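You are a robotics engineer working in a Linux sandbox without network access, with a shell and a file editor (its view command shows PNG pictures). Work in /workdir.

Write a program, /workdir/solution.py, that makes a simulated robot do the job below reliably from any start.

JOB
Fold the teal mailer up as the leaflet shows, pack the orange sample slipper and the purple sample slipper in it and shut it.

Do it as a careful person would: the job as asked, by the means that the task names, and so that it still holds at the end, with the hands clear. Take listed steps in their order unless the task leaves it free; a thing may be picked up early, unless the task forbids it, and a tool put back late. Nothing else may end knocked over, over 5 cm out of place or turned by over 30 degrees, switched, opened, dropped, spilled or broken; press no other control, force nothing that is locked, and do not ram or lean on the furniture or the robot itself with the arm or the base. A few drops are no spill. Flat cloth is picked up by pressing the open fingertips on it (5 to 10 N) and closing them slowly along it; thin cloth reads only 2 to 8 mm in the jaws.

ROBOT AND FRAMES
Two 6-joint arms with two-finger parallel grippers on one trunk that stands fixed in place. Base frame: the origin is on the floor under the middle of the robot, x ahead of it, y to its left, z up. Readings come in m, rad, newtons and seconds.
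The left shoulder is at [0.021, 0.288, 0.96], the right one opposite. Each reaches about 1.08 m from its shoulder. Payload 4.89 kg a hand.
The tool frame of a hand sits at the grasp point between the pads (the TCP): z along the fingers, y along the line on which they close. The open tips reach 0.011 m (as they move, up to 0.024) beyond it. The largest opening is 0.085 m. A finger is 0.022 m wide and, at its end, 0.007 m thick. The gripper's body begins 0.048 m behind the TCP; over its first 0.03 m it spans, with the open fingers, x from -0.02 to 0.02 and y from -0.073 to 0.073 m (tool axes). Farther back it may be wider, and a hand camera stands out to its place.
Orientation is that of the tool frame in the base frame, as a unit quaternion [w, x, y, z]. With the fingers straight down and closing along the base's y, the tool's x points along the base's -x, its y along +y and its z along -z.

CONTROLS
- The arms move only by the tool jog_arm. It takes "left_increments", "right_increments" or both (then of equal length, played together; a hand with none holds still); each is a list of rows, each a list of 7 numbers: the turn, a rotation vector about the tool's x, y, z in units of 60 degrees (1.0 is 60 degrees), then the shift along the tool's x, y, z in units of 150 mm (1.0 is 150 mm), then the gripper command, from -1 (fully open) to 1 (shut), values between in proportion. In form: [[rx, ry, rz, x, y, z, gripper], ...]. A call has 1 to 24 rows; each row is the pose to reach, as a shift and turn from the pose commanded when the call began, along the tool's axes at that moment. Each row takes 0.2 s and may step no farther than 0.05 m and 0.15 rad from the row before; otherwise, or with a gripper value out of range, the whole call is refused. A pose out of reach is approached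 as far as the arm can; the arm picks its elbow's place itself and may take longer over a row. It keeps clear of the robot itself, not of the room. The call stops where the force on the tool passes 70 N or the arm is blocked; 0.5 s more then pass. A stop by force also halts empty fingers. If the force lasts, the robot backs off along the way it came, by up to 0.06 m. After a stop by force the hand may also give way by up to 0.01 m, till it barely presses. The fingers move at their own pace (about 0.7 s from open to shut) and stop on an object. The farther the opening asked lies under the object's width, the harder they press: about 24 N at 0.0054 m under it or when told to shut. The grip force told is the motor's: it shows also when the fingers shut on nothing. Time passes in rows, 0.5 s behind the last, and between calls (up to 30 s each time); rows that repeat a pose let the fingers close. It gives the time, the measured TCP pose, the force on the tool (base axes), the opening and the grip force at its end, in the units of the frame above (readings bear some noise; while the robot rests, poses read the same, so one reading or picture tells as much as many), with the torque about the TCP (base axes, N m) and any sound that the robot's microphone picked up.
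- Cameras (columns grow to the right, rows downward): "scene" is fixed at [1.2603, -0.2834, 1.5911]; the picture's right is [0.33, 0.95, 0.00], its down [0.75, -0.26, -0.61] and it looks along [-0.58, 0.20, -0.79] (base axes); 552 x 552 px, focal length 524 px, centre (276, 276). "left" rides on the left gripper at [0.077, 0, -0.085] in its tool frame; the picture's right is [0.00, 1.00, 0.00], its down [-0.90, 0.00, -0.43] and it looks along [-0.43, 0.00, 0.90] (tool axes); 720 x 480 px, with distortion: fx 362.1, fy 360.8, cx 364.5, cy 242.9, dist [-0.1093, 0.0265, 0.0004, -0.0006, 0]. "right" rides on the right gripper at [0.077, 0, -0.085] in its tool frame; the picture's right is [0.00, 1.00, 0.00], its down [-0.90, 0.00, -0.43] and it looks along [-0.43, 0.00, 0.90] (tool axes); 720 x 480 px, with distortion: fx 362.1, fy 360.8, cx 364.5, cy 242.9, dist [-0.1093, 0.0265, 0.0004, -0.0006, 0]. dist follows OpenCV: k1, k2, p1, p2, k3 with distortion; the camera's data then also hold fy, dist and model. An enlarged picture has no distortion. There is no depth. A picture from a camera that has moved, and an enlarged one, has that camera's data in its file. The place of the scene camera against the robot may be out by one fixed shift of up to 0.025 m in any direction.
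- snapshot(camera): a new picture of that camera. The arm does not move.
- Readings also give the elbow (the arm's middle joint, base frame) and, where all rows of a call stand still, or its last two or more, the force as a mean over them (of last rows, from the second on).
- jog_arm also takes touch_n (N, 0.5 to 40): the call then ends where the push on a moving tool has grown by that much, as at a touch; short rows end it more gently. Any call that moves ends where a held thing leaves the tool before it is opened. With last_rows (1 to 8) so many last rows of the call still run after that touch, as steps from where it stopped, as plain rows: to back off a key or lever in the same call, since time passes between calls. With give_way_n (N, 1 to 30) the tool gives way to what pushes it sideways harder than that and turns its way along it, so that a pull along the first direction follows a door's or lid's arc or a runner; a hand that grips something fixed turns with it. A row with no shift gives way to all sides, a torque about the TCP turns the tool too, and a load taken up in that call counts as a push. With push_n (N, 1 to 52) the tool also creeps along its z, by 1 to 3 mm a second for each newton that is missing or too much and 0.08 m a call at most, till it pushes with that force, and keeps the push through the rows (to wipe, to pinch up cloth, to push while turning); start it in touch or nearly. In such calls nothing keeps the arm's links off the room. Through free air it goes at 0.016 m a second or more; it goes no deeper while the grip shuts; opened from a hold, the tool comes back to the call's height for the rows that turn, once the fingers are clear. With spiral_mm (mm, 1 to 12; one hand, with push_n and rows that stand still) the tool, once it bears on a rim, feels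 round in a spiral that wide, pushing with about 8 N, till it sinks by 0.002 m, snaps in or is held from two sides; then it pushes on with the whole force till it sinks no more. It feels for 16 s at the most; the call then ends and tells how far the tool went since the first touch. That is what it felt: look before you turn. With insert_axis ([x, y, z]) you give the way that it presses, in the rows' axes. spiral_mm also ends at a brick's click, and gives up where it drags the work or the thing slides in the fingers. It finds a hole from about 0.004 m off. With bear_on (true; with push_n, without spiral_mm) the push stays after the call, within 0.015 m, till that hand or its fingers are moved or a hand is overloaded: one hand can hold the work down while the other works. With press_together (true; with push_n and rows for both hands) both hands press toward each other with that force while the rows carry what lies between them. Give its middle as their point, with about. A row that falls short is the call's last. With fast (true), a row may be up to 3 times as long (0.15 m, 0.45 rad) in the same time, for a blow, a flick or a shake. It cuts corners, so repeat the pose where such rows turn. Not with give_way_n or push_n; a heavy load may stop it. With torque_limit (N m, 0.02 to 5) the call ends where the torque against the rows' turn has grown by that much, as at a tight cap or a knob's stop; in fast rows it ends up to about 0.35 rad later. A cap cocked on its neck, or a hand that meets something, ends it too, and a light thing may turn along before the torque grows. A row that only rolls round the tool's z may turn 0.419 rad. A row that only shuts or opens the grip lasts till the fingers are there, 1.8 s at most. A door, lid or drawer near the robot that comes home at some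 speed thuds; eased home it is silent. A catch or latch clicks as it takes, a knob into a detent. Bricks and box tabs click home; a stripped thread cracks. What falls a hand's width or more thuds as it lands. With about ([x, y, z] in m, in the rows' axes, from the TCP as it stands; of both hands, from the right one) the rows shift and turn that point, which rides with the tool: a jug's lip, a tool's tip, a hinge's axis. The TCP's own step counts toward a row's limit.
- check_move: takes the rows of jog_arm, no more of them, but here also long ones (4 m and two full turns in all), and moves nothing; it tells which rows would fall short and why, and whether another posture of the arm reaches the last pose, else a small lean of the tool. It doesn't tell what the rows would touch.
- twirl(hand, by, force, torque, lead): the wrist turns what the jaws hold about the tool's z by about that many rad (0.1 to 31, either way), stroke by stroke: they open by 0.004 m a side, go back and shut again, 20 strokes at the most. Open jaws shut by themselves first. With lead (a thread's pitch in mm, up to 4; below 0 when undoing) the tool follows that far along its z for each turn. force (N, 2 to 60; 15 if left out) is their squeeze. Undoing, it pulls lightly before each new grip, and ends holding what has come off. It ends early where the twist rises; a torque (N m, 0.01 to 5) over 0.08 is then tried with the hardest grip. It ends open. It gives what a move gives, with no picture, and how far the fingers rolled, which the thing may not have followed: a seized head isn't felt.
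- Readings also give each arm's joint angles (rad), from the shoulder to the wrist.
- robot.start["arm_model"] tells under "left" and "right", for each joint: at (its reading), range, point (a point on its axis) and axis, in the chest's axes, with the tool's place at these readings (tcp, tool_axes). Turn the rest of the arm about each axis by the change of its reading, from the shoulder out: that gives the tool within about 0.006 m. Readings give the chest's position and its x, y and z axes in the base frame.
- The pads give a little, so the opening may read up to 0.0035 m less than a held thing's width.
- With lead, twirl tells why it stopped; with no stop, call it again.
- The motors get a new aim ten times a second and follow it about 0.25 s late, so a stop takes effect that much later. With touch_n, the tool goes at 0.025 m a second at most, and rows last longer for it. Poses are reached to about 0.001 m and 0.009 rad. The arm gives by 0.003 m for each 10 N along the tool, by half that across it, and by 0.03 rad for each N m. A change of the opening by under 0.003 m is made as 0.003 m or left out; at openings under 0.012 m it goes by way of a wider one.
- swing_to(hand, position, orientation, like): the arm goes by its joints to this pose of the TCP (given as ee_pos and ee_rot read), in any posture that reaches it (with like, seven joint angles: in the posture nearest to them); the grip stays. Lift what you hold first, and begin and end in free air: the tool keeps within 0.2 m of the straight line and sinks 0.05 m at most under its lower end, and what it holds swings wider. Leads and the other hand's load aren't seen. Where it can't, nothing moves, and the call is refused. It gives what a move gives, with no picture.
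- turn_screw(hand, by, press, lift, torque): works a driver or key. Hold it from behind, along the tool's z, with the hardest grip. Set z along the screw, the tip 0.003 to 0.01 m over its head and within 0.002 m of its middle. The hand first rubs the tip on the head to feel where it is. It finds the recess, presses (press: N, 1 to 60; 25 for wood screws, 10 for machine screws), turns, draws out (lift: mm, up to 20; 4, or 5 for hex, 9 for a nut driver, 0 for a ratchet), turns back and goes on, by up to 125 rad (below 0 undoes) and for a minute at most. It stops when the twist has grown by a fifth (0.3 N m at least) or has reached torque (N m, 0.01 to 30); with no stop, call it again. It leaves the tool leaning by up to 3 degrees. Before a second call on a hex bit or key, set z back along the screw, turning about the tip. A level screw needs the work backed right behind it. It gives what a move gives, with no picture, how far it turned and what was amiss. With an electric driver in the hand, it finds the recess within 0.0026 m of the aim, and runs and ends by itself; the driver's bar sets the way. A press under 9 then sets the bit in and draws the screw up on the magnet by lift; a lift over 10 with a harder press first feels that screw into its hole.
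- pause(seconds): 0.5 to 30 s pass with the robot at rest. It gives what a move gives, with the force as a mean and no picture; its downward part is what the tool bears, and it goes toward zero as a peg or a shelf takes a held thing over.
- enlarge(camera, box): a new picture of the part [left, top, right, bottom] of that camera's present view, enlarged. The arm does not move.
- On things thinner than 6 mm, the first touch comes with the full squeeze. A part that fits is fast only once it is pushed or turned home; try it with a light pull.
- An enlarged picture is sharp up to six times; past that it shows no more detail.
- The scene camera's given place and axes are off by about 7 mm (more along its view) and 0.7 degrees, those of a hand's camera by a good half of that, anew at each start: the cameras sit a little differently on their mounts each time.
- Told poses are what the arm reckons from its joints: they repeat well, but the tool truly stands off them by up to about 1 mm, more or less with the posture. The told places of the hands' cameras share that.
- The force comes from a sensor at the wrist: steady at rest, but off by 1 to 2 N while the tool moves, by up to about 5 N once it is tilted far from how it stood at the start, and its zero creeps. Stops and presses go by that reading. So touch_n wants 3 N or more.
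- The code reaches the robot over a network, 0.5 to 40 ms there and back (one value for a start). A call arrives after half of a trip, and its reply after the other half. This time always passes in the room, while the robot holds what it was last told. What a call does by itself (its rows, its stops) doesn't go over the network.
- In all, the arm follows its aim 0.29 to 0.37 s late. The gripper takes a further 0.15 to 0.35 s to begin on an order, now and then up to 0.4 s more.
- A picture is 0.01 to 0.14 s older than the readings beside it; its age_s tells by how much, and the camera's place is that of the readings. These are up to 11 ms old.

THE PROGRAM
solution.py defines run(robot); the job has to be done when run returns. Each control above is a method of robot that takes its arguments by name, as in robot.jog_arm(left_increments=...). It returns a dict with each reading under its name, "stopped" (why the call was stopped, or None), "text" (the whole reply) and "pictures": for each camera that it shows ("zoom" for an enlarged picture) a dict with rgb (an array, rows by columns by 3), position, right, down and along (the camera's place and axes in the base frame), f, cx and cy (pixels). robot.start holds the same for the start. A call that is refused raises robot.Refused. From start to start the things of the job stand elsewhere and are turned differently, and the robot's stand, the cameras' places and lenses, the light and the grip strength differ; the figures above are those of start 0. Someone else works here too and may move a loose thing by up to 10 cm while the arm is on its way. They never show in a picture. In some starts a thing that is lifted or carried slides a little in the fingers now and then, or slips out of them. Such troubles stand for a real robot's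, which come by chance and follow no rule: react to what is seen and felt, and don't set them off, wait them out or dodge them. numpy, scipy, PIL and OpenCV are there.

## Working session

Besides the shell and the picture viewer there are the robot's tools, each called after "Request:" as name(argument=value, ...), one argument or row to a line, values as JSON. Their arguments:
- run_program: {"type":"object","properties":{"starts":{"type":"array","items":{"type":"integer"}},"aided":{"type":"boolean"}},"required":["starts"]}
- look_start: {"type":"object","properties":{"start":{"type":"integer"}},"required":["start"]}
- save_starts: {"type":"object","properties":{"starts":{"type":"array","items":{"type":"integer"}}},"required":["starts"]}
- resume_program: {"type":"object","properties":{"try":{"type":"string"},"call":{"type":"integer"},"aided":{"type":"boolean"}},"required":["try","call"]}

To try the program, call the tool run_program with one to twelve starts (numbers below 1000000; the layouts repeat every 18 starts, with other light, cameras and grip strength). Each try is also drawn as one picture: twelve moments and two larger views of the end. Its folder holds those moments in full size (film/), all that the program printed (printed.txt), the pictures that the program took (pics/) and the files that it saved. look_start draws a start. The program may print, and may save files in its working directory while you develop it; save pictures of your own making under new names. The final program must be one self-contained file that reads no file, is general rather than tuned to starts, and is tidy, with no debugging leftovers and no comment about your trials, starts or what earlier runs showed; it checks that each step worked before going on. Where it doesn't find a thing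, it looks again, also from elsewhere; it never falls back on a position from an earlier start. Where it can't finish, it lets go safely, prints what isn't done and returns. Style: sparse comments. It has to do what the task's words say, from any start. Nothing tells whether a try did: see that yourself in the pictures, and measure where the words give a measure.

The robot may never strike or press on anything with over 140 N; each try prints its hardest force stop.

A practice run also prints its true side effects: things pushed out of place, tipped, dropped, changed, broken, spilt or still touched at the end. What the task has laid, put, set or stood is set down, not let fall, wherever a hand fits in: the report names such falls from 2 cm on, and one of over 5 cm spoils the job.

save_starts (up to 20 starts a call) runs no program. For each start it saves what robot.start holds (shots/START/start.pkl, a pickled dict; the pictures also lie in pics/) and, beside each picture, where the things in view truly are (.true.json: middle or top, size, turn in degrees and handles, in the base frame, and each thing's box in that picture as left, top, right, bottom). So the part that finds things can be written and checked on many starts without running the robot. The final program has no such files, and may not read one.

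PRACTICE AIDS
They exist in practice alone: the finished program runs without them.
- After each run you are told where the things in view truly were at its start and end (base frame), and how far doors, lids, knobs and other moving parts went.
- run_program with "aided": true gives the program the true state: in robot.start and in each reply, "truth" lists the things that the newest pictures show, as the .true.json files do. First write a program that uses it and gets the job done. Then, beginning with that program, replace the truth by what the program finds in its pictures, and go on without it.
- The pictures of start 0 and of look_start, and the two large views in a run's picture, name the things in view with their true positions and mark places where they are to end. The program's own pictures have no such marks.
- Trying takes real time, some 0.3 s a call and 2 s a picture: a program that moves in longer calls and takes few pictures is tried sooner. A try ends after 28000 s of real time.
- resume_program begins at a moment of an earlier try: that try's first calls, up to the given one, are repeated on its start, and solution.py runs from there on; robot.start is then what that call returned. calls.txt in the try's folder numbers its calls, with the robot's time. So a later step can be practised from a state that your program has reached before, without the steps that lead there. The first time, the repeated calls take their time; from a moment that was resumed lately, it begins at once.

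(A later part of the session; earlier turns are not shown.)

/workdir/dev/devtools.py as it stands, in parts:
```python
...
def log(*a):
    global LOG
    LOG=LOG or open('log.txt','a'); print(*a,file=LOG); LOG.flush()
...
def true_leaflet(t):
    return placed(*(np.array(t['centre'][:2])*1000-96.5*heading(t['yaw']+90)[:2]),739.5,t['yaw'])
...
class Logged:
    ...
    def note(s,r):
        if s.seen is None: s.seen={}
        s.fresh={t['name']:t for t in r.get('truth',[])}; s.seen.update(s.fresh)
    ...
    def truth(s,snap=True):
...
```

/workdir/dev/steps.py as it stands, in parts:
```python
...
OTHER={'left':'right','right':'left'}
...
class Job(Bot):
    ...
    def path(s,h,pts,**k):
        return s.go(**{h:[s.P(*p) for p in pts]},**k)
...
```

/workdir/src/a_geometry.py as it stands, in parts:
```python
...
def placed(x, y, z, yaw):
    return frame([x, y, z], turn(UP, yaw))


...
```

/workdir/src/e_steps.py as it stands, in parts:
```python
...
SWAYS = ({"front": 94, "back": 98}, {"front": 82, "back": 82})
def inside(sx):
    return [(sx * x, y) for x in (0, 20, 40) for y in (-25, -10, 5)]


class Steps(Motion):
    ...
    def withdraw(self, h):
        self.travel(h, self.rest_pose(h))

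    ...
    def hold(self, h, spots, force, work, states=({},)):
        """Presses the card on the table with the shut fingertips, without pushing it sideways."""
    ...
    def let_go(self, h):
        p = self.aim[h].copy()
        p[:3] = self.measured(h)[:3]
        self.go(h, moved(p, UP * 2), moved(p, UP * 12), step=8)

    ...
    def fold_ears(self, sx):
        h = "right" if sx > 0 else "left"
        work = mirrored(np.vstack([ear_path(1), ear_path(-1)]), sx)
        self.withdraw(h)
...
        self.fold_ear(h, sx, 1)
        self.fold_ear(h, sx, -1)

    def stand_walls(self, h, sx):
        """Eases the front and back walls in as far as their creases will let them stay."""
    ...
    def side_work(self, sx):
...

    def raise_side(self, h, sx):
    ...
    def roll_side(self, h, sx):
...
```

```bash
cd /workdir && cat src/b_motion.py src/c_paths.py
```

```text
from a_geometry import *


SLIPPER_HALF = np.array([69.5, 27.5])
LEAFLET = np.array([420.0, 193.0, 265.0])
TABLE_WIDTH = 770.0


class World:
    """What is known of the table and the things on it. The leaflet's frame lies under its front edge."""

    def __init__(self):
        self.box, self.folds, self.leaflet, self.corner, self.slippers = np.eye(4), {}, None, None, {}

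    @property
    def table(self):
        return self.box[2, 3]

    def room_distance(self, points):
        p = apply(np.linalg.inv(self.leaflet), points)
        wide, deep, high = LEAFLET
        face = (p[..., 2] * deep - p[..., 1] * high) / np.hypot(deep, high)
        leaflet = np.hypot(np.maximum(np.maximum(face, p[..., 2] - high), -p[..., 1]).clip(0),
                           (np.abs(p[..., 0]) - wide / 2).clip(0))
        wall = TABLE_WIDTH + 20 - apply(np.linalg.inv(self.corner), points)[..., 1]
        beam = np.hypot((points[..., 0] - 180).clip(0), (points[..., 2] - 810).clip(0))
        post = length(points[..., :2] - [20, 0]) - 35
        return np.minimum.reduce([leaflet, wall, beam, post])

    def things_distance(self, points, folds=None, skip=()):
        nearest = points[..., 2] - self.table
        if "box" not in skip:
            local = apply(np.linalg.inv(self.box), points)
            nearest = np.minimum(nearest, card_distance(local, panel_frames(folds or self.folds), skip))
        for name, T in self.slippers.items():
            if name not in skip:
                p = np.abs(apply(np.linalg.inv(T), points) - [0, 0, 21]) - [*SLIPPER_HALF - 12, 9]
                nearest = np.minimum(nearest, length(p.clip(0)) - 12)
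        return nearest


class Motion:
    """Moves the hands. Poses are given in the base frame."""

    def __init__(self, robot):
        self.robot, self.reading, self.world = robot, robot.start, World()
        chest = np.array(robot.start["chest position"]) * 1000
        self.arms = {h: Arm(robot.start["arm_model"][h], chest) for h in HANDS}
        self.aim = {h: self.measured(h) for h in HANDS}
        self.random = np.random.default_rng(0)

    def call(self, name, **arguments):
        reply = getattr(self.robot, name)(**arguments)
        if "left_ee_pos" in reply:
            self.reading = reply
        return reply

    def tool(self, h):
        w, x, y, z = self.reading[h + "_ee_rot"]
        return frame(np.array(self.reading[h + "_ee_pos"]) * 1000, Rotation.from_quat([x, y, z, w]).as_matrix())

    def width(self, h):
        return float(np.clip(self.reading[h + "_width"] * 1000, 0, 85))

    def measured(self, h):
        T, width = self.tool(h), self.width(h)
        return pose_from_axes(T[:3, 3] + T[:3, 2] * finger_length(width), T[:3, :3], width)

    def force(self, h):
        return np.array(self.reading.get(h + "_mean force", self.reading[h + "_ft_force"]))

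    def rows(self, paths, step, degrees):
        """Cuts the hands' paths, which have as many poses each, into rows of like timing."""
        full = {}
        for h, path in paths.items():
            full[h] = np.vstack([self.aim[h], path])
            full[h][:, 5] = np.unwrap(full[h][:, 5], period=360)
        counts = 1
        for path in full.values():
            shift, turned = np.diff(tcp_of(path)[0], axis=0), np.diff(path[:, 3:6], axis=0)
            angle = length(turned[:, :2]) + np.abs(turned[:, 2])
            counts = np.maximum(counts, np.ceil(np.maximum(length(shift) / step, angle / degrees) - 1e-6))
        return {h: np.concatenate([a + (b - a) * (np.arange(1, n + 1) / n)[:, None]
                                   for a, b, n in zip(path[:-1], path[1:], counts)]) for h, path in full.items()}

    def play(self, paths, step=40, degrees=7.5, rest=0, loose=False):
        """Runs the paths. With loose, card that slides out from between the fingers is no reason to stop."""
        rows = {h: np.vstack([r] + [r[-1]] * rest) for h, r in self.rows(paths, step, degrees).items()}
        for first in range(0, len(rows[next(iter(rows))]), 24):
            increments = {}
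            for h in rows:
                part = rows[h][first:first + 24]
                (tcp, R), (tcp0, R0) = tcp_of(part), tcp_of(self.aim[h])
                increments[h + "_increments"] = np.c_[
                    Rotation.from_matrix(R0.T @ R).as_rotvec() / (np.pi / 3), (tcp - tcp0) @ R0 / 150,
                    np.clip(1 - 2 * part[:, 6] / 85, -1, 1)].tolist()
                self.aim[h] = part[-1]
            reply = self.call("jog_arm", **increments)
            if reply["stopped"] or "out of reach" in reply["text"]:
                for h in HANDS:
                    self.adopt(h)
                if loose and "left the tool" in str(reply["stopped"]):
                    return self.play({h: r[-1:] for h, r in rows.items()}, step, degrees, rest, loose)
                raise Trouble(f"a move was stopped ({reply['stopped'] or 'out of reach'})")

    def adopt(self, h):
        """Takes the place where the hand stands for the one that it was sent to."""
        p, width = self.measured(h), self.aim[h][6]
        self.aim[h] = moved(p, tool_axes(p)[:, 2] * (finger_length(width) - finger_length(p[6])), width)

    def go(self, h, *path, **options):
        self.play({h: np.vstack(path)}, **options)

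    def shift(self, h, by=(0, 0, 0), width=None, **options):
        self.go(h, moved(self.aim[h], by, width), **options)

    def clearance(self, h, path, other=None, folds=None, skip=(), blunt=False):
        """For each pose: the least room left round the arm, in mm; negative if it cannot be taken."""
        spare, roll, balls = self.arms[h].solve(path)
        centres, radii = balls[..., :3], balls[..., 3]
        theirs = self.arms[OTHER[h]].solve(self.aim[OTHER[h]] if other is None else other)[2][0]
        arms = (cdist(centres.reshape(-1, 3), theirs[:, :3]) - theirs[:, 3]).min(1).reshape(radii.shape)
        room = self.world.room_distance(centres) - radii
        things = self.world.things_distance(centres, folds, skip) - radii
        if blunt:
            things[radii < 8.5] += 15
        return np.minimum.reduce([room.min(1) - 10, things.min(1), (arms - radii).min(1) - 10, spare,
                                  (171 - np.abs(roll)) * 3])

    def route(self, h, goal, skip=(), margin=22):
        """Finds a way through free air: back out, cross over at some height, and go in."""
        start = self.aim[h]
        ends = self.clearance(h, np.vstack([start, goal]), skip=skip)
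        if ends[1] < -6:
            raise Trouble(f"the {h} hand has no room at its goal")

        def legs(p, height, along_tool, out):
            way = -tool_axes(p)[:, 2] if along_tool else UP
            rise = max(self.world.table + height - p[2], 0)
            first = moved(p, way * min(rise / way[2], out))
            return [first, moved(first, UP * max(self.world.table + height - first[2], 0))]

        def candidates():
            for height in (0, 45, 100, 160, 230, 300):
                for a, b in ((0, 0), (1, 1), (0, 1), (1, 0))[:4 if height else 1]:
                    yield legs(start, height, a, 90), legs(goal, height, b, 90), None
            for _ in range(150):
                height, a, b = self.random.uniform(20, 330), *self.random.integers(0, 2, 2)
                first, last = (legs(p, height, k, self.random.uniform(20, 150)) for p, k in ((start, a), (goal, b)))
                for leg in (first, last):
                    leg[1] = moved(leg[1], np.r_[self.random.normal(0, 50, 2), 0])
                yield first, last, np.r_[self.random.normal(0, 80, 2), self.random.uniform(0, 60)]

        best, near = (-np.inf, None), wrap(goal[5] - start[5])
        for first, last, detour in candidates():
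            for turned in (near, near - 360 * np.sign(near)):
                tail = np.vstack([last[::-1], goal])
                tail[:, 5] = start[5] + turned
                middle = (first[1] + tail[0]) / 2
                if detour is not None:
                    middle = moved(middle, detour) * [1, 1, 1, 0.3, 0.3, 1, 1]
                way = np.vstack([start, *first, middle, tail])
                dense = resample(way, 12, 6)
                if np.abs(self.arms[h].solve(dense)[1]).max() > 174:
                    continue
                gone = np.r_[0, np.cumsum(length(np.diff(dense[:, :6], axis=0)))]
                need = np.minimum(margin, np.minimum(ends[0] + 0.15 * gone, ends[1] + 0.15 * (gone[-1] - gone)) - 3)
                score = (self.clearance(h, dense, skip=skip) - need).min()
                if score > best[0]:
                    best = score, way
                break
            if best[0] >= 0:
                break
        if best[0] < -margin / 2:
            raise Trouble(f"no free way for the {h} hand")
        way = best[1]
        return resample(way[np.r_[True, length(np.diff(way, axis=0)) > 1e-6]], 1e9, 90)

    def travel(self, h, goal, skip=()):
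        self.go(h, self.route(h, goal, skip))
        if length(tcp_of(self.measured(h))[0] - tcp_of(self.aim[h])[0]) > 3:
            self.adopt(h)
            self.go(h, goal, step=10)
from b_motion import *


# The hands' paths, in the mailer's frame, for its right side; the left side's are their mirror images.
def mirrored(path, sx):
    path = np.array(path, float)
    if sx < 0:
        path[..., [0, 3]] *= -1
        path[..., 5] = 180 - path[..., 5]
    return path


def tip_radius(p, way):
    """How far the shut fingertips stand out from their middle in this direction."""
    R = tool_axes(p)
    return 11 * abs(way @ R[:, 0]) + 4.5 * abs(way @ R[:, 1])


def against(point, way, p):
    """The pose p, moved so that its fingertips touch a face at this point from the side that way points to."""
    return moved(p, point + way * tip_radius(p, way) - p[:3])


def sweep_path(crease, out, reach, lap, angles, leans, camera=None):
    """Pushes a flap over from behind, with the fingers lapping its free edge."""
    o, path = heading(out), []
    for a, lean in zip(angles, np.broadcast_to(leans, len(angles))):
        along, behind = o * cos(a) + UP * sin(a), o * sin(a) - UP * cos(a)
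        touch = reach * along - lap * (o * sin(lean) + UP * cos(lean) if a < 90 - lean else along)
        tip = np.r_[crease, CARD / 2] + CARD / 2 * behind + touch + 11 * (o * cos(lean) - UP * sin(lean))
        path.append(pose(tip, out if camera is None else camera, lean, out))


def ear_path(sy):
    """Swings an ear in and on flat against its wall. Behind the lid the hand leans round the wing."""
    stance = np.array([(-68, 20, 25, 335), (-51, 20, 25, 335), (-17, 26, 10, 340), (0, 31, 0, 335),
                       (34, 30, -19, 330), (68, 20, -20, 330), (119, 6, -15, 310), (172, 5, -25, 310)]
                      if sy > 0 else [(-68, 8, -14, 270), (0, 12, -8, 270), (90, 10, -8, 270), (172, 5, 8, 270)])
    path = []
    for e in np.linspace(-68, 172, 20):
        along, behind = heading(-sy * e), heading(sy * (90 - e))
        point = [EAR_X, sy * HALF_Y, 23] + along * np.interp(e, [0, 60], [50, 45]) + behind * CARD / 2
        hand = [np.interp(e, stance[:, 0], column) for column in stance.T[1:]]
        path.append(against(point, behind, np.r_[0, 0, 0, hand, 0]))


def roll_path():
    """One open hand raises the side wall with its inner finger, rolls it over and straddles it."""
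    def inner_finger(x, z, width=56):
        return pose([x + width / 2, 0, z], 270, width=width)

    path = [inner_finger(HALF_X + 12 + 134 * cos(a), 134 * sin(a) - 18.5) for a in np.arange(25, 91, 8.0)]
    path += [inner_finger(100 - 48 * cos(a) + 6 * sin(a), 70 + 48 * sin(a)) for a in np.arange(75, -1, -12.5)]
    path += [inner_finger(103 - width, z, width) for z, width in ((60, 53), (52, 40), (44, 28), (36, 19), (22, 17))]
```

```bash
cd /workdir && cat src/e_steps.py solution.py dev/devtools.py
```

```text
from c_paths import *


SWAYS = ({"front": 94, "back": 98}, {"front": 82, "back": 82})


def inside(sx):
    return [(sx * x, y) for x in (0, 20, 40) for y in (-25, -10, 5)]


class Steps(Motion):
    def on(self, path):
        return carried(self.world.box, path)

    def local(self, h):
        return carried(np.linalg.inv(self.world.box), self.aim[h])

    def felt(self, h, zero):
        return (self.force(h) - zero) @ self.world.box[:3, :3]

    def nudge(self, h, by, width=None, **options):
        self.shift(h, self.world.box[:3, :3] @ by, width, **options)

    def rest_pose(self, h):
        side = 1 if h == "left" else -1
        return pose([390, side * 300, self.world.table + 330], 180, width=self.aim[h][6])

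    def withdraw(self, h):
        self.travel(h, self.rest_pose(h))

    def best_hold(self, h, spots, work, states=({},)):
        """The pose for holding the card down that leaves most room, also to the other hand on its path."""
        leans = [(0, 0)] + [(lean, towards) for lean in (12, 24) for towards in range(0, 360, 45)]
        poses = np.array([pose([x, y, 0], camera, *lean) for x, y in spots for camera in range(0, 360, 45)
                          for lean in leans])
        poses[:, 2] = CARD + np.abs(tool_axes(poses)[:, 2, :2]) @ [11, 4.5]
        room = np.full(len(poses), 22.0)
        for state in states:
            k = room > 0
            room[k] = np.minimum(room[k], self.clearance(
                h, self.on(poses[k]), self.rest_pose(OTHER[h]), {**self.world.folds, **state}, ("base",), True))
        theirs = self.arms[OTHER[h]].solve(self.on(resample(work, 30, 20)))[2].reshape(-1, 4)
        theirs, best = theirs[theirs[:, 3] > 8.5], (-np.inf, poses[0])
        room -= length(poses[:, 3:5]) / 10
        for i in np.argsort(-room):
            if room[i] <= max(best[0], -5):
                break
            mine = self.arms[h].solve(self.on(poses[i]))[2][0]
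            gap = (cdist(mine[:, :3], theirs[:, :3]) - theirs[:, 3] - mine[:, 3:]).min() - 5
            best = max(best, (min(room[i], gap), poses[i]), key=lambda found: found[0])
        return best[1], best[0]

    def hold(self, h, spots, force, work, states=({},)):
        """Presses the card on the table with the shut fingertips, without pushing it sideways."""
        p, room = self.best_hold(h, spots, work, states)
        self.said('hold', p, room)
        if room < -3:
            raise Trouble("no room to hold the mailer down")
        self.travel(h, self.on(moved(p, UP * 8)))
        zero = self.force(h)
        self.nudge(h, -UP * (8.5 + force / 4), step=6)
        for _ in range(5):
            f = self.felt(h, zero)
            if length(f[:2]) < 2.5 and abs(f[2] - force) < 0.1 * force + 1:
                return
            self.nudge(h, np.r_[f[:2] / 3, np.clip((f[2] - force) / 2.1, -9, 9)], step=6)
        if abs(self.felt(h, zero)[2] - force) > 0.3 * force:
            raise Trouble("the card is not held down")

    def let_go(self, h):
        p = self.aim[h].copy()
        p[:3] = self.measured(h)[:3]
        self.go(h, moved(p, UP * 2), moved(p, UP * 12), step=8)

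    def fold_ear(self, h, sx, sy):
        side = "right" if sx > 0 else "left"
        name, path = f"{side} {'back' if sy > 0 else 'front'} ear", self.on(mirrored(ear_path(sy), sx))
        self.travel(h, path[0])
        self.go(h, path, step=15, rest=2)
        self.go(h, path[:-8:-1], moved(path[-8], UP * 45), step=20)
        self.world.folds[name] = 88

    def fold_ears(self, sx):
        h = "right" if sx > 0 else "left"
        work = mirrored(np.vstack([ear_path(1), ear_path(-1)]), sx)
        self.withdraw(h)
        self.hold(OTHER[h], inside(-sx), 22, work, SWAYS)
        self.fold_ear(h, sx, 1)
        self.fold_ear(h, sx, -1)

    def stand_walls(self, h, sx):
        """Eases the front and back walls in as far as their creases will let them stay."""
        path = self.on([pose([sx * 50, y, 45], 270) for y in (-110, -75)])
        self.travel(h, path[0])
        self.go(h, path, path[0], step=12)
        path = self.on(sweep_path((sx * 50, HALF_Y), 90, 254.4, 20, np.arange(60, 98, 6.0), 0, 270))
        self.travel(h, path[0])
        self.go(h, path, step=20, rest=2)
        self.go(h, moved(path[-3], UP * 20), moved(path[-3], UP * 50))

    def bite(self, h, edge, normal, camera, force):
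        """Creeps sideways against a card's edge until it presses with this force; gives the way it went."""
        self.go(h, self.on([pose(edge + normal * d, camera) for d in (17, 14)]), step=4, rest=1)
        zero, gap, f = self.force(h), 3, 0
        while f < force:
            gap -= 1.5 if f < force - 3 else 1
            if gap < -5 - force / 1.5:
                raise Trouble("the card's edge is not where it was seen")
            self.go(h, self.on(pose(edge + normal * (11 + gap), camera)))
            f = self.felt(h, zero) @ normal
        return gap

    def lift_edge(self, h, crease, out, reach, force, angles):
        """Carries a flap's free edge up by friction, pressing it towards its crease all the way."""
        o, pivot = heading(out), np.r_[crease, -0.3]
        self.travel(h, self.on(pose(pivot + o * (reach + 18) + UP * 9, out)))
        zero = self.force(h)
        r, last = reach + self.bite(h, pivot + o * reach, o, out, force - 1), 0
        for a in angles:
            f, before = self.felt(h, zero), r
            if last and f @ o < 0.2 * force:
                raise Trouble("the flap slipped off the finger")
            r -= np.clip((force - f @ (o * cos(last) + UP * sin(last))) / 2.2, -1, 1.5)
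            n = int(np.ceil((a - last) / 5))
            way = zip(np.linspace(last, a, n + 1)[1:], np.linspace(before, r, n + 1)[1:])
            self.go(h, self.on([pose(pivot + o * (11 + 1.5 * sin(b) + q * cos(b)) + UP * q * sin(b), out)
                                for b, q in way]), step=6)
            last = a
        return r

    def side_work(self, sx):
        return mirrored(np.vstack([pose([255, -12, 0], 0), pose([145, -12, 115], 0), roll_path()]), sx)

    def raise_side(self, h, sx):
        side, out = "right" if sx > 0 else "left", 90 - 90 * sx
        r = self.lift_edge(h, (sx * HALF_X, -12), out, 134.2, 4.5, (3, 7, 11, 15, 20, 25, 31, 38, 46))
        path = self.on([pose([sx * (HALF_X + 11 + r * cos(a) + 1.5 * sin(a)), -12,
                              r * sin(a) - np.interp(a, [46, 65], [0, 16])], out) for a in np.arange(50, 76, 5.0)])
        self.go(h, path, step=12, rest=2)
        self.go(h, path[::-1], step=20)
        self.nudge(h, [sx * 50, 0, 0])
        self.world.folds.update({side + " wall": 27, side + " strip": 6, side + " inner": 2})

    def roll_side(self, h, sx):
        path = self.on(mirrored(roll_path(), sx))
        self.travel(h, path[0])
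        self.go(h, path[:-4], step=15)
        for p in path[-4:]: self.go(h, p, step=6, loose=True)
        self.go(h, self.on(pose([sx * 97, 0, 20], 270)), rest=4, loose=True)
        self.nudge(h, -UP * 4, loose=True)
        self.go(h, self.on(pose([sx * 97, 0, 20], 270, width=30)), rest=3)
        self.nudge(h, UP * 90)
        side = "right" if sx > 0 else "left"
        self.world.folds.update({side + " wall": 90, side + " strip": 90, side + " inner": 90})

    def carry(self, h, camera, stops):
        """Takes the mailer by its front wall and slides it through these places."""
        grip = pose([0, -HALF_Y, 36], camera)
        self.travel(h, self.on(moved(grip, [0, -45 * cos(self.world.folds["front"]), 0], 45)))
        self.go(h, self.on(grip), rest=4)
        self.go(h, [carried(B, grip) for B in stops], step=15, degrees=4, rest=1)
        self.world.box = stops[-1]
        self.go(h, self.on(moved(grip, width=40)), rest=3)
        self.nudge(h, UP * 60)
import sys; sys.path.insert(0,'/workdir/dev')
from devtools import *
from e_steps import *
class J(Logged,Steps):
    def said(s,*a): log(*a)
def run(robot):
    b=J(robot); b.note(robot.start); b.truth()
    b.world.leaflet=true_leaflet({'centre':[.656,.509],'yaw':12}); b.world.folds.update({'front':85,'back':83,'left front ear':-41,'right front ear':89,'left back ear':-40,'right back ear':91})
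    b.world.corner=placed(290,-140,740,3)
    b.fold_ears(-1); b.stand_walls('left',-1); b.let_go('right'); b.withdraw('left'); b.withdraw('right'); b.truth()
    for sx,h in ((1,'right'),(-1,'left')):
        b.hold(OTHER[h],[(-sx * x, y) for x in (10, 35) for y in (-22, -10, 2)],30,b.side_work(sx))
        b.raise_side(h,sx); b.roll_side(h,sx); b.let_go(OTHER[h]); b.withdraw(h); b.withdraw(OTHER[h]); b.truth()
import sys,inspect; sys.path.insert(0,'/workdir/src')
from a_geometry import *
np.set_printoptions(precision=1,suppress=True,linewidth=200)
LOG=None
def log(*a):
    global LOG
    LOG=LOG or open('log.txt','a'); print(*a,file=LOG); LOG.flush()
NAMES={'front wall':('front','F'),'back wall':('back','B'),'lid':('lid','Lid'),'tuck flap':('tuck','Tk')}
for s in ('left','right'):
    for k,v,c in (('front ear','front ear','fe'),('back ear','back ear','be'),('outer wall','wall','O'),('wall top','strip','T'),('inner wall','inner','I'),('lid wing','wing','W')): NAMES[f'{s} {k}']=(f'{s} {v}',s[0]+c)
def true_box(T):
    A=[];C=[]
    for n,p in (('',(0,0)),(' front wall',(0,-67.6)),(' back wall',(0,67.6)),(' left outer wall',(-100.5,0)),(' right outer wall',(100.5,0))):
        t=T.get('teal mailer'+n)
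        if t: A.append(p); C.append(np.array(t['pivot' if n else 'centre'][:2])*1000)
    if not A: return None
    A=np.array(A,float);C=np.array(C); a=A-A.mean(0); c=C-C.mean(0)
    y=T['teal mailer']['yaw'] if 'teal mailer' in T else None
    if len(A)>1:
        y2=np.degrees(np.arctan2((a[:,0]*c[:,1]-a[:,1]*c[:,0]).sum(),(a*c).sum())); y=y2 if y is None else y+np.clip(wrap(y2-y),-0.4,0.4)*(len(A)>2)
    if y is None: return None
    return placed(*(C.mean(0)-turn(UP,y)[:2,:2]@A.mean(0)),739.5,y)
def true_leaflet(t):
    return placed(*(np.array(t['centre'][:2])*1000-96.5*heading(t['yaw']+90)[:2]),739.5,t['yaw'])
def true_slipper(t):
    return placed(*(np.array(t['centre'][:2])*1000),t['centre'][2]*1000-21.5,t['yaw']+90)
class Logged:
    n=0; fresh={}; seen=None
    def note(s,r):
        if s.seen is None: s.seen={}
        s.fresh={t['name']:t for t in r.get('truth',[])}; s.seen.update(s.fresh)
    def angles(s):
        o=' '.join(f"{c}={s.fresh['teal mailer '+k]['now']:.0f}" for k,(v,c) in NAMES.items() if 'teal mailer '+k in s.fresh and abs(s.fresh['teal mailer '+k]['now'])>1.5)
        m=s.fresh.get('teal mailer')
        if m:
            c=apply(np.linalg.inv(s.world.box),np.array(m['centre'])*1000); dy=wrap(m['yaw']-yaw_of(s.world.box))
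            if length(c[:2])>1.2 or abs(dy)>0.9 or m['tilt']: o+=f" | BOX {c} {dy:.1f} tilt {m['tilt']}"
        return o
    def call(s,name,**k):
        r=super().call(name,**k); s.n+=1; s.note(r)
        who=[f.function for f in inspect.stack(0)[1:8] if f.function not in ('play','go','shift','call','run','<module>','attempt')][:2]
        o=f"#{s.n} {'<'.join(who)} "
        if name=='jog_arm':
            Bi=np.linalg.inv(s.world.box)
            for h in HANDS:
                f=Bi[:3,:3]@s.force(h)
                if h+'_increments' in k: o+=f"{h[0].upper()}{apply(Bi,s.measured(h)[:3])} f{f} w{s.width(h):.0f} "
                elif length(f)>3: o+=f"({h[0]} f{f.round()}) "
            extra=[l for l in r['text'].split('\n') if not any(l.startswith(p) for p in ("stopped in","stops so far","t:",'left_','right_','chest','left joints allow','right joints allow'))]
            log(o+s.angles(),('STOP '+r['stopped'][:90]) if r['stopped'] else '',*extra)
        else: log(o+name,k.get('camera',''),s.angles())
        return r
    def truth(s,snap=True):
        if snap: s.call('snapshot',camera='scene')
        W=s.world; B=true_box(s.fresh)
        if B is not None: W.box=B
        for k,(v,c) in NAMES.items():
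            if 'teal mailer '+k in s.seen: W.folds[v]=s.seen['teal mailer '+k]['now']
        if 'mailer leaflet' in s.seen: W.leaflet=true_leaflet(s.seen['mailer leaflet'])
        for c in ('orange','purple'):
            if c+' sample slipper' in s.seen: W.slippers[c]=true_slipper(s.seen[c+' sample slipper'])
        log('truth',W.box[:2,3],round(yaw_of(W.box),1))
    def zoom(s,p,half,c='scene'):
        pic=s.robot.start['pictures'].get(c) or s.call('snapshot',camera=c)['pictures'][c]
        d=apply(s.world.box,p)/1000-pic['position']; z=d@pic['along']
        u=pic['cx']+pic['f']*(d@pic['right'])/z; v=pic['cy']+pic['f']*(d@pic['down'])/z; e=half/1000*pic['f']/z
        H,W=pic['rgb'].shape[:2]; u=np.clip(u,e,W-e); v=np.clip(v,e,H-e)
        s.call('enlarge',camera=c,box=[int(u-e),int(v-e),int(u+e),int(v+e)])
```

```bash
cd /workdir && cat > solution.py <<'E'
import sys; sys.path.insert(0,'/workdir/dev')
from devtools import *
from e_steps import *
class J(Logged,Steps):
    def said(s,*a): log(*a)
def run(robot):
    b=J(robot); b.note(robot.start); b.truth()
    b.world.leaflet=true_leaflet({'centre':[.656,.509],'yaw':12}); b.world.folds.update({'front':85,'back':83,'left front ear':-41,'right front ear':89,'left back ear':-40,'right back ear':91})
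    b.world.corner=placed(290,-140,740,3)
    b.fold_ears(-1); b.stand_walls('left',-1); b.let_go('right'); b.withdraw('left'); b.withdraw('right'); b.truth()
    for sx,h in ((1,'right'),(-1,'left')):
        b.hold(OTHER[h],inside(-sx),30,b.side_work(sx),SWAYS)
        b.raise_side(h,sx); b.roll_side(h,sx); b.let_go(OTHER[h]); b.withdraw(h); b.withdraw(OTHER[h]); b.truth()
E
cat dev/steps.py; cat dev/dry.py dev/t4.py dev/vis0.py dev/l.sh dev/mont.py
```

```text
from lib0 import *
ARM={'left':np.array([60,420.]),'right':np.array([60,-420.])}
OTHER={'left':'right','right':'left'}
D0=axes([0,0,-1],[1,0,0])
def sd(a): return np.sin(np.radians(a))
def cd(a): return np.cos(np.radians(a))
def az(a): return np.array([cd(a),sd(a),0.])
UP=np.array([0,0,1.])
def hand(cam,lean=0,to=0):
    """camera side at azimuth cam, body leaning toward azimuth to"""
    return Rot.from_rotvec(np.radians(lean)*az(to+90)).as_matrix()@rz(cam)@D0
def tilt(cam,lx,ly):
    return hand(cam,np.hypot(lx,ly),np.degrees(np.arctan2(ly,lx)))
def split(R):
    up=-R[:,2]; ax=np.cross(UP,up); n=np.linalg.norm(ax)
    v=ax/n*np.arctan2(n,up[2]) if n>1e-9 else np.zeros(3)
    x=Rot.from_rotvec(-v).as_matrix()@R[:,0]
    return v,np.degrees(np.arctan2(x[1],x[0]))
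class Job(Bot):
    def locate(s):
        A=[];C=[]
        for n,p in (('',(0,0)),(' front wall',(0,-67.6)),(' back wall',(0,67.6)),(' left outer wall',(-100.5,0)),(' right outer wall',(100.5,0))):
            t=s.fresh.get('teal mailer'+n)
            if t: A.append(p); C.append(np.array(t['pivot' if n else 'centre'][:2])*1000)
        A=np.array(A,float);C=np.array(C); a=A-A.mean(0); c=C-C.mean(0)
        y=s.fresh['teal mailer']['yaw']
        if len(A)>2:
            y2=np.degrees(np.arctan2((a[:,0]*c[:,1]-a[:,1]*c[:,0]).sum(),(a*c).sum())); y=np.clip(y2,y-0.5,y+0.5)
        R=rz(y); s.B=pose(np.r_[C.mean(0)-R[:2,:2]@A.mean(0),740],R); log('located',s.B[:2,3],round(y,1))
    def now(s,h):
        T=np.linalg.inv(s.B)@s.cmd[h]
        return T[:3,3]+T[:3,2]*tip_len(s.w[h]),T[:3,:3]
    def way(s,h,tip,R,w,z=130,via=()):
        """up, over while turning, and down"""
        p0,R0=s.now(h); tip=np.asarray(tip,float); w0=s.w[h]
        a=np.r_[p0[:2],max(p0[2],z)]; c=np.r_[tip[:2],max(tip[2],z)]
        Rb=s.B[:3,:3]; (v0,c0),(v1,c1)=split(Rb@R0),split(Rb@R)
        def rel(p,c):
            d=ARM[h]-(s.B@np.r_[p,1])[:2]
            ref=np.degrees(np.arctan2(d[1],d[0]))%360+(12 if h=='left' else -12)
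            return ref+(c-ref+180)%360-180
        c0,c1=rel(p0,c0),rel(tip,c1)
        out=[s.P(a,R0,w0)]
        pts=np.array([a,*via,c]); n=max(4,int(abs(c1-c0)/20)+1,3*len(pts)-3)
        for f in np.arange(1,n+1)/n:
            p=[np.interp(f,np.linspace(0,1,len(pts)),pts[:,i]) for i in range(3)]
            out.append(s.P(p,Rb.T@Rot.from_rotvec(v0*(1-f)+v1*f).as_matrix()@rz(c0*(1-f)+c1*f)@D0,w0*(1-f)+w*f))
        return out+[s.P(tip,R,w)]
    def move(s,h,tip,R,w=0,z=130,via=(),tag='move'):
        return s.go(**{h:s.way(h,tip,R,w,z,via)},tag=tag)
    def path(s,h,pts,**k):
        return s.go(**{h:[s.P(*p) for p in pts]},**k)
    def shift(s,h,d,w=None,**k):
        p,R=s.now(h); return s.path(h,[(p+d,R,s.w[h] if w is None else w)],**k)
    def hold(s,h,xy,R,force,z=130,top=3,w=0,via=()):
        z0=top-0.5+11*abs(R[2,0])+(4.4+w/2)*abs(R[2,1])
        s.move(h,[*xy,z0+8],R,w,z,via)
        zero=s.force(h)
        s.path(h,[([*xy,z0-0.6*force/2.4],R,w)],step=6,tag='hold')
        f=s.force(h)-zero; g=force/max(f[2],5)
        s.shift(h,np.r_[f[:2]*min(g,2)/3,(f[2]-force)/2.0],step=6,tag='hold')
        for i in range(3):
            f=s.force(h)-zero
            if np.hypot(*f[:2])<2 and abs(f[2]-force)<0.12*force+1: break
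            s.shift(h,np.r_[f[:2]/3,(f[2]-force)/2.2],step=6,tag='hold')
    def unhold(s,h,up=25):
        R=s.now(h)[1]; p=s.tip(h); s.path(h,[(p+UP*3,R,s.w[h]),(p+UP*up,R,s.w[h])],step=12,tag='unhold')
    def away(s,h,tip,R=None,z=130):
        s.move(h,tip,s.now(h)[1] if R is None else R,0,z)
    def drag(s,h,goal,yaw):
        R=hand(180 if h=='left' else 270)
        s.hold(h,(0,40),R,38,w=85)
        a=np.degrees(np.arctan2(s.B[1,0],s.B[0,0])); p,R=s.now(h); B0=s.B; way=[]
        for f in np.linspace(0,1,9)[1:]:
            s.B=pose(B0[:3,3]*(1-f)+np.r_[goal,740]*f,rz(a*(1-f)+yaw*f)); way.append(s.P(p,R,85))
        s.go(**{h:way},step=15,turn=0.06,tag='drag'); s.unhold(h,60)
    def edge_lift(s,h,hinge,out,L,bite,top,sag=0,brace=0):
        o=az(out); R=hand(out); H=np.r_[hinge,0.]
        s.move(h,H+o*(L+17)+UP*8,R)
        g=OTHER[h]; p,Rg=s.now(g)
        s.go(**{h:[s.P(H+o*(L+d)-UP*0.8,R,0) for d in (17,11,11-bite)],g:[s.P(p+o*d,Rg,0) for d in (0,0,brace)]},step=4,hold=1,tag='bite')
        pts=[]
        for a in np.arange(3,top+1,3.):
            r=L-bite*(1-0.4*min(1,max(0,a-20)/25))-sag*min(1,a/20)**2
            pts.append((H+o*(11+r*cd(a)+1.5*sd(a))+UP*(r*sd(a)-0.8),R,0))
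        s.path(h,pts,step=15,hold=2,tag='lift')
        s.shift(h,o*(L*(1-cd(top))+15),step=20,tag='let go')
    def sweep(s,hinge,out,L,lap,angles,lean,cam=None):
        o=az(out); H=np.r_[hinge,1.5]; pts=[]
        for a,l in zip(angles,np.broadcast_to(lean,len(angles))):
            d=o*cd(a)+UP*sd(a); n=o*sd(a)-UP*cd(a)
            c=H+1.5*n+(L*d-lap*(o*sd(l)+UP*cd(l)) if a<90-l else (L-lap)*d)
            pts.append((c+11*(o*cd(l)-UP*sd(l)),hand(out if cam is None else cam,l,out),0))
        return pts
    def drag2(s,goal,yaw,pts={'left':(0,230),'right':(0,-105)},force=18):
        Rw=rz(180)@D0
        for h,p in pts.items(): s.hold(h,p,s.B[:3,:3].T@Rw,force)
        a=np.degrees(np.arctan2(s.B[1,0],s.B[0,0])); B0=s.B; way={h:[] for h in pts}; P={h:s.now(h)[0] for h in pts}
        for f in np.linspace(0,1,13)[1:]:
            s.B=pose(B0[:3,3]*(1-f)+np.r_[goal,740]*f,rz(a*(1-f)+yaw*f))
            for h in pts: way[h].append(s.P(P[h],s.B[:3,:3].T@Rw,0))
        s.go(**way,step=12,turn=0.06,tag='drag',hold=2)
        for h in pts: s.unhold(h,60)
    def front(s,top=158):
        s.hold('left',(15,-10),hand(180,30,90),48)
        s.edge_lift('right',(25,-67.6),270,64.7,7.5,54,brace=3)
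        s.unhold('left',12); s.hold('left',(0,28),hand(180,30,90),38,z=15)
        pts=s.sweep((35,-67.6),270,64.7,12,np.arange(20,top+1,6.),20)
        s.path('right',[(pts[0][0]+[0,-10,0],pts[0][1],0)]+pts,step=15,hold=2,tag='push')
        s.path('right',pts[:9:-1]+[(pts[9][0]+[0,-15,35],pts[0][1],0)],step=15,hold=2,tag='back')
        s.unhold('left',60)
    def bite(s,h,p,o,R,force):
        """creep against an edge; returns the point commanded"""
        s.path(h,[(p+o*d,R,0) for d in (17,13.5)],step=4,hold=1,tag='near')
        z=s.force(h); d=13.5; f=0
        while f<force and d>2:
            d-=1.5 if f<force-3 else 1; s.path(h,[(p+o*d,R,0)],tag='bite'); f=(s.force(h)-z)@o
        return p+o*d
    def rub_up(s,h,hinge,out,L,o,force,angles,zero):
        """carry a card's side edge round its hinge by friction, pressing against it along -o"""
        R=hand(np.degrees(np.arctan2(o[1],o[0]))); H=np.r_[hinge,-0.8]; e=lambda a: az(out)*cd(a)+UP*sd(a)
        p=H+e(0)*L; d=(s.bite(h,p,o,R,force-2)-p)@o; a0=0; r=L
        for a in angles:
            f=s.force(h)-zero
            if a0 and f@o<1.5: return a0
            d-=np.clip((force-f@o)/1.8,-1,2); r0=r
            r+=np.clip(f@e(a0)/3,-1,1)*(a0>0)
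            n=int(np.ceil(abs(a-a0)/5))
            s.path(h,[(H+e(a0+(a-a0)*k)*(r0+(r-r0)*k)+o*d,R,0) for k in np.arange(1,n+1)/n],step=6 if a<45 else 10,tag=f'rub {a} {d:.1f} {r:.1f}'); a0=a
        return a0
    def back(s):
        h='left'; R=hand(180); L=217
        s.move(h,[-110,67.6+L,10],R); zero=s.force(h)
        s.hold('right',(25,0),hand(0,15,0),50)
        s.rub_up(h,(-83.3,67.6),90,L,az(180),7,[2,5,8,12,16,20,24,28,33,39,46,54,63,73,84,95,80,65,50],zero)
        s.shift(h,[-30,0,0])
    def back2(s):
        s.unhold('right',60); s.hold('right',(160,-15),hand(0,30,0),35)
        h='left'
        pts=s.sweep((20,67.6),90,254.4,20,np.arange(35,156,5.),20,cam=90)
        s.move(h,pts[0][0]+[0,15,0],pts[0][1],z=230)
        s.path(h,pts[:14],step=25,hold=2,tag='push')
        s.path(h,pts[14:],step=25,hold=2,tag='push')
        s.path(h,pts[:4:-1],step=30,hold=2,tag='back')
    def ear(s,h,sx,sy,W,top=174):
        u=np.array([0,sy*cd(W),sd(W)]); n=np.array([0,-sy*sd(W),cd(W)]); X=np.array([sx,0,0.])
        H=np.array([sx*97.3,sy*67.6,1.5])+u*22; pts=[]
        for e in np.linspace(-45 if sy<0 else -15,top,20):
            f=np.clip((e-60)/100,0,1)
            R=tilt(270,sx*(22-12*f),-15-3*f) if sy>0 else tilt(270,sx*(12-7*f),3*f)
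            d=X*cd(e)+n*sd(e); o=X*sd(e)-n*cd(e); r=np.interp(e,[0,60],[54 if sy>0 else 47,45])
            p=H+d*r+o*(1.5+11*abs(o@R[:,0])+5*abs(o@R[:,1])); p[2]=max(p[2],14)
            pts.append((p,R,0))
        p0=pts[0][0]
        if sy>0: s.move(h,p0+X*35,pts[0][1],z=90,via=[[sx*200,0,130]])
        else: s.move(h,*pts[0][:2])
        s.path(h,pts,step=15,hold=2,tag='ear')
        s.path(h,pts[:-8:-1]+[(pts[-8][0]+[0,0,80],pts[-8][1],0)],step=20,tag='off')
    def ears(s,sx,F,B):
        h='right' if sx>0 else 'left'; g=OTHER[h]; a=90+90*sx
        s.hold(g,(-35*sx,0),hand(a,20,a),20)
        s.ear(h,sx,-1,F); s.ear(h,sx,1,B)
        s.move(h,[sx*200,-30,150],tilt(270,sx*15,0))
        s.unhold(g,130)
    def tap(s,h,sx):
        R=hand(270)
        s.move(h,[sx*50,-120,45],R); s.path(h,[([sx*50,-80,45],R,0),([sx*50,-110,45],R,0)],step=12,tag='tap')
    def tap_back(s,h,sx):
        pts=s.sweep((sx*40,67.6),90,254.4,20,np.arange(52,96,5.),0,cam=270)
        s.move(h,pts[0][0],pts[0][1],z=290)
        s.path(h,pts,step=20,hold=2,tag='tap'); s.path(h,[(pts[-3][0]+UP*20,pts[0][1],0),(pts[-3][0]+UP*60,pts[0][1],0)],tag='off')
        s.move(h,[sx*200,-60,150],hand(270),z=290)
    def side_up(s,sx):
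        h='right' if sx>0 else 'left'; g=OTHER[h]; a=90+90*sx; R=hand(270); L=115
        s.move(h,[sx*(100.5+L),-90,10],R); zero=s.force(h)
        s.hold(g,(-35*sx,0),hand(a,20,a),48)
        if s.rub_up(h,(sx*100.5,-62.4),90-90*sx,L,az(270),9,[4,10,16,22,28,35,44,56,70,84,65,50],zero)!=50: raise RuntimeError('slip')
        s.shift(h,[0,-30,0])
    def roll(s,sx):
        h='right' if sx>0 else 'left'; R=hand(270); w=56
        def at(x,z,w): return ([sx*(x+w/2),0,z],R,w)
        pts=[at(100.5+134*cd(a)+12,1.5+134*sd(a)-20,w) for a in np.arange(25,91,5.)]
        s.move(h,pts[0][0],R,w,z=150)
        s.path(h,pts,step=15,tag='raise')
        pts=[at(96-48*cd(a)+4+6*sd(a),68+48*sd(a)+2,w) for a in np.arange(75,-1,-7.5)]
        s.path(h,pts[:5],step=10,tag='roll'); s.path(h,pts[5:],step=10,tag='roll'); s.zoom([sx*60,0,50],150)
        for a in (-15,-30,-45,-60,-75):
            r=46+a/15; x=96-r*cd(a)+1.5*sd(a)
            s.path(h,[at(x,68+r*sd(a)+1.5*cd(a),104-x)],step=6,hold=1,tag=f'down {a}')
        s.path(h,[([sx*97,0,28],R,12)],step=6,hold=2,tag='pinch')
        s.path(h,[([sx*97,0,28],R,0)],hold=2,tag='pinch'); s.zoom([sx*60,0,50],150)
        s.path(h,[([sx*97,0,28],R,30)],hold=2,tag='open')
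        s.shift(h,[0,0,130])
    def carry(s,h,goal,yaw,W):
        """move the blank by its front wall"""
        R=hand(0 if h=='right' else 180); x=35 if h=='right' else -35
        s.move(h,[x,-67.6-22*cd(W),40],R,45)
        s.path(h,[([x,-67.6,40],R,0)],hold=3,tag='pinch')
        a=np.degrees(np.arctan2(s.B[1,0],s.B[0,0])); B0=s.B; way=[]
        for f in np.linspace(0,1,9)[1:]:
            s.B=pose(B0[:3,3]*(1-f)+np.r_[goal,740]*f,rz(a*(1-f)+yaw*f)); way.append(s.P([x,-67.6,40],R,0))
        s.go(**{h:way},step=15,turn=0.06,tag='carry',hold=1)
        s.path(h,[([x,-67.6,40],R,40)],hold=3,tag='open'); s.shift(h,[0,0,90])
    def back3(s,top=165):
        h='left'; A=np.arange(55,top+1,5.)
        pts=s.sweep((0,67.6),90,64.7,14,A,np.interp(A,[65,125],[46,15]),cam=90)
        s.move(h,pts[0][0]+[0,40,0],pts[0][1],z=130)
        s.path(h,pts[:-3],step=15,hold=1,tag='push')
        for p in pts[-3:]: s.path(h,[p],step=4,tag='over')
        s.path(h,pts[::-1][1:]+[(pts[0][0]+[0,40,60],pts[0][1],0)],step=20,tag='back')
    def end_lift(s,h,hinge,out,L,force,angles,zero,cam=None):
        """carry a card's free edge round its hinge by friction, pressing toward the hinge"""
        o=az(out); R=hand(out if cam is None else cam); H=np.r_[hinge,-0.8]; e=lambda a: o*cd(a)+UP*sd(a)
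        r=(s.bite(h,H+o*L,o,R,force-1)-H)@o-11; a0=0
        for a in angles:
            f=s.force(h)-zero; r0=r
            if a0 and f@o<0.8: return a0
            r-=np.clip((force-f@e(a0))/2.2,-1,1.5)
            n=int(np.ceil(abs(a-a0)/5)); pts=[]
            for k in np.arange(1,n+1)/n:
                b=a0+(a-a0)*k; pts.append((H+o*(11+1.5*sd(b))+e(b)*(r0+(r-r0)*k),R,0))
            s.path(h,pts,step=6,tag=f'end {a} {r:.1f}'); a0=a
        return a0
    def side_up2(s,sx):
        h='right' if sx>0 else 'left'; g=OTHER[h]; a=90-90*sx; R=hand(a+180 if sx<0 else a+180); L=134.2
        s.move(h,[sx*(100.5+L+20),0,10],hand(a)); zero=s.force(h)
        s.hold(g,(-35*sx,0),hand(a+180,20,a+180),30)
        top=s.end_lift(h,(sx*100.5,0),a,L,4.5,[3,7,11,15,20,25,31,38,46],zero)
        A=np.arange(50,91,5.)
        pts=[([sx*(100.5+11+(L-2)*cd(b)+1.5*sd(b)),0,(L-2)*sd(b)-np.interp(b,[46,65],[0,18])],hand(a),0) for b in A]
        s.path(h,pts,step=12,hold=2,tag='up')
        s.path(h,pts[::-1]+[(np.array(pts[0][0])+[sx*50,0,0],hand(a),0)],step=20,hold=2,tag='down')
    def roll2(s,sx):
        h='right' if sx>0 else 'left'; R=hand(270); w=56
        def at(x,z,w): return ([sx*(x+w/2),0,z],R,w)
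        pts=[at(100.5+134*cd(a)+12,1.5+134*sd(a)-20,w) for a in np.arange(25,91,5.)]
        s.move(h,pts[0][0],R,w,z=150)
        pts+=[at(96-48*cd(a)+4+6*sd(a),68+48*sd(a)+2,w) for a in np.arange(75,-1,-7.5)]
        s.path(h,pts+[at(50,60,53)],step=15,tag='roll')
        for w in (40,28,17): s.path(h,[at(103-w,60,w)],hold=1,tag='narrow')
        for z in (55,50,44,36,28,20): s.path(h,[at(102.5-16,z,16)],step=5,tag='down')
        s.path(h,[([sx*97,0,20],R,0)],hold=4,tag='pinch'); log(s.r[h+'_grasp_force'])
        for z in (17,14): s.path(h,[([sx*97,0,z],R,0)],tag='press')
        s.path(h,[([sx*97,0,20],R,30)],hold=2,tag='open')
        s.shift(h,[0,0,130])
    def overfold(s,h,sy,top=185):
        A=np.r_[np.arange(55,151,5.),np.arange(155,top+1,5.)]
        pts=s.sweep((0,sy*67.6),180-90*sy,64.7,14,A,np.interp(A,[65,125],[46,15]) if sy>0 else np.interp(A,[65,125],[20,10]),cam=180-90*sy)
        if sy<0: pts=[(p+[30,0,0],R,w) for p,R,w in pts]
        s.move(h,pts[0][0]+[0,sy*40,0],pts[0][1],z=130)
        s.path(h,pts[:20],step=15,hold=1,tag='push')
        for i in range(20,len(pts)):
            s.path(h,[pts[i]],step=4,tag=f'over {A[i]}')
            if s.force(h)[2]>40: break
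        s.path(h,pts[:i][::-1]+[(pts[0][0]+[0,sy*40,60],pts[0][1],0)],step=20,tag='back')
    def ear2(s,h,sx,sy,W=90,top=176):
        u=np.array([0,sy*cd(W),sd(W)]); n=np.array([0,-sy*sd(W),cd(W)]); X=np.array([sx,0,0.])
        H=np.array([sx*97.3,sy*67.6,1.5])+u*22; pts=[]
        for e in np.linspace(-65,top,22):
            I=lambda a,b: np.interp(e,a,b)
            R=tilt(270,sx*I([50,150],[40,8]),I([-40,10,60,150],[8,0,-12,-22])) if sy>0 else tilt(270,sx*I([60,160],[12,5]),I([60,160],[0,3]))
            d=X*cd(e)+n*sd(e); o=X*sd(e)-n*cd(e); r=np.interp(e,[0,60],[50 if sy>0 else 47,45])
            p=H+d*r+o*(1.5+11*abs(o@R[:,0])+5*abs(o@R[:,1])); p[2]=max(p[2],14)
            pts.append((p,R,0))
        p0=pts[0][0]
        if sy>0: s.move(h,p0+[sx*20,15,0],pts[0][1],z=90,via=[[sx*220,0,130],[sx*220,130,100]])
        else: s.move(h,*pts[0][:2])
        s.path(h,pts,step=15,hold=2,tag='ear')
        s.path(h,pts[:-8:-1]+[(pts[-8][0]+[0,0,80],pts[-8][1],0)],step=20,tag='off')
    def ears2(s,sx):
        h='right' if sx>0 else 'left'; g=OTHER[h]; a=90+90*sx
        s.hold(g,(-35*sx,-10),hand(a,20,a),20)
        s.ear2(h,sx,-1); s.ear2(h,sx,1)
        s.move(h,[sx*200,-30,150],tilt(270,sx*15,0))
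        s.unhold(g,130)
from t4 import *
class FakeRobot:
    def __init__(s,i): s.start=start(i)
def explain(s,h,p,skip=()):
    spare,roll,b=s.arms[h].solve(p); c,r=b[...,:3],b[...,3]; th=s.arms[OTHER[h]].solve(s.aim[OTHER[h]])[2][0]
    room=s.world.room_distance(c)-r; things=s.world.things_distance(c,None,skip)-r
    arms=(cdist(c.reshape(-1,3),th[:,:3])-th[:,3]).min(1).reshape(r.shape)-r
    return f'spare {spare.min():.0f} roll {np.abs(roll).max():.0f} room {room.min():.0f}@{room.min(0).argmin()} things {things.min():.0f}@{things.min(0).argmin()} arms {arms.min():.0f}'
import pickle,json,glob,sys; sys.path.insert(0,'/workdir/dev')
from devtools import *
from vis0 import ortho
def truths(i):
    T={}
    for f in glob.glob(f'/workdir/shots/{i}/pics/*.true.json'):
        d=json.load(open(f)); d=d if isinstance(d,list) else d.get('things',d)
        for t in d: T[t['name']]=t
    return T
def start(i): return pickle.load(open(f'/workdir/shots/{i}/start.pkl','rb'))
if __name__=='__main__':
    ims=[]
    for i in (6,7,9,12,17,3):
        s=start(i); L=true_leaflet(truths(i)['mailer leaflet']); p={k:(np.array(v) if isinstance(v,(list,tuple)) else v) for k,v in s['pictures']['scene'].items()}
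        im=np.ascontiguousarray(ortho(p,L,(-600,500),(-700,400),0,0.45)[:,:,::-1])
        for v in range(-600,500,100):
            cv2.line(im,(int((v+600)*.45),0),(int((v+600)*.45),999),(0,255,255) if v else (0,0,255),1); cv2.line(im,(0,int((400-v)*.45)),(999,int((400-v)*.45)),(0,255,255) if v else (0,0,255),1)
        ims.append(im[:495,:495])
    cv2.imwrite('/workdir/pics/t.png',np.vstack([np.hstack(ims[:3]),np.hstack(ims[3:])]))
import numpy as np, json, cv2
def load(p):
    d=json.load(open(p+'.json')); d={k:(np.array(v) if isinstance(v,list) else v) for k,v in d.items()}
    d['rgb']=cv2.imread(p+'.png')[:,:,::-1].copy(); return d
def project(pic,P):
    d=np.asarray(P)/1000-pic['position']; z=d@pic['along']
    x=(d@pic['right'])/z; y=(d@pic['down'])/z
    if 'dist' in pic:
        k1,k2,p1,p2,k3=pic['dist']; r=x*x+y*y; g=1+r*(k1+r*(k2+r*k3))
        x,y=x*g+2*p1*x*y+p2*(r+2*x*x),y*g+p1*(r+2*y*y)+2*p2*x*y
    return np.stack([pic['cx']+pic['f']*x,pic['cy']+pic.get('fy',pic['f'])*y],-1)
def ortho(pic,B,xr,yr,z,s):
    X,Y=np.meshgrid(np.arange(xr[0],xr[1],1/s),np.arange(yr[1],yr[0],-1/s))
    P=np.stack([X,Y,X*0+z],-1)@B[:3,:3].T+B[:3,3]
    uv=(project(pic,P)-0.5).astype(np.float32)
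    return cv2.remap(pic['rgb'],uv[...,0],uv[...,1],cv2.INTER_CUBIC)
#!/bin/bash
cat $(ls -d /workdir/runs/* | tail -1)/log.txt | sed 's/  */ /g; s/\[ /[/g; s/\. / /g; s/\.\]/]/g' | grep -v "${1:-^$}" | cut -c1-230
import sys,glob
from PIL import Image, ImageDraw
# mont.py run [cols] [size] ids...
run=glob.glob(f'/workdir/runs/{int(sys.argv[1]):03d}_*')[0]
cols=int(sys.argv[2]); size=int(sys.argv[3]); ids=sys.argv[4:]
fs=sorted(glob.glob(run+'/pics/*.png'))
if ids and ids[0]=='film': fs=sorted(glob.glob(run+'/film/*.png'))
elif ids and ids[0].startswith('-'): fs=fs[int(ids[0]):]
elif ids: fs=[f for i in ids for f in fs if int(f.split('/')[-1].split('_')[0])==int(i)]
else: fs=[f for f in fs if not f.split('/')[-1].startswith('000')]
ims=[Image.open(f).convert('RGB') for f in fs]
ims=[im.resize((size,int(size*im.size[1]/im.size[0])),Image.LANCZOS) for im in ims]
h=max(im.size[1] for im in ims)
W=Image.new('RGB',(size*min(cols,len(ims)),h*((len(ims)+cols-1)//cols)))
for k,(f,im) in enumerate(zip(fs,ims)):
    ImageDraw.Draw(im).text((3,3),f.split('/')[-1],fill=(255,255,0))
    W.paste(im,(size*(k%cols),h*(k//cols)))
W.save('/workdir/pics/t.png')
```

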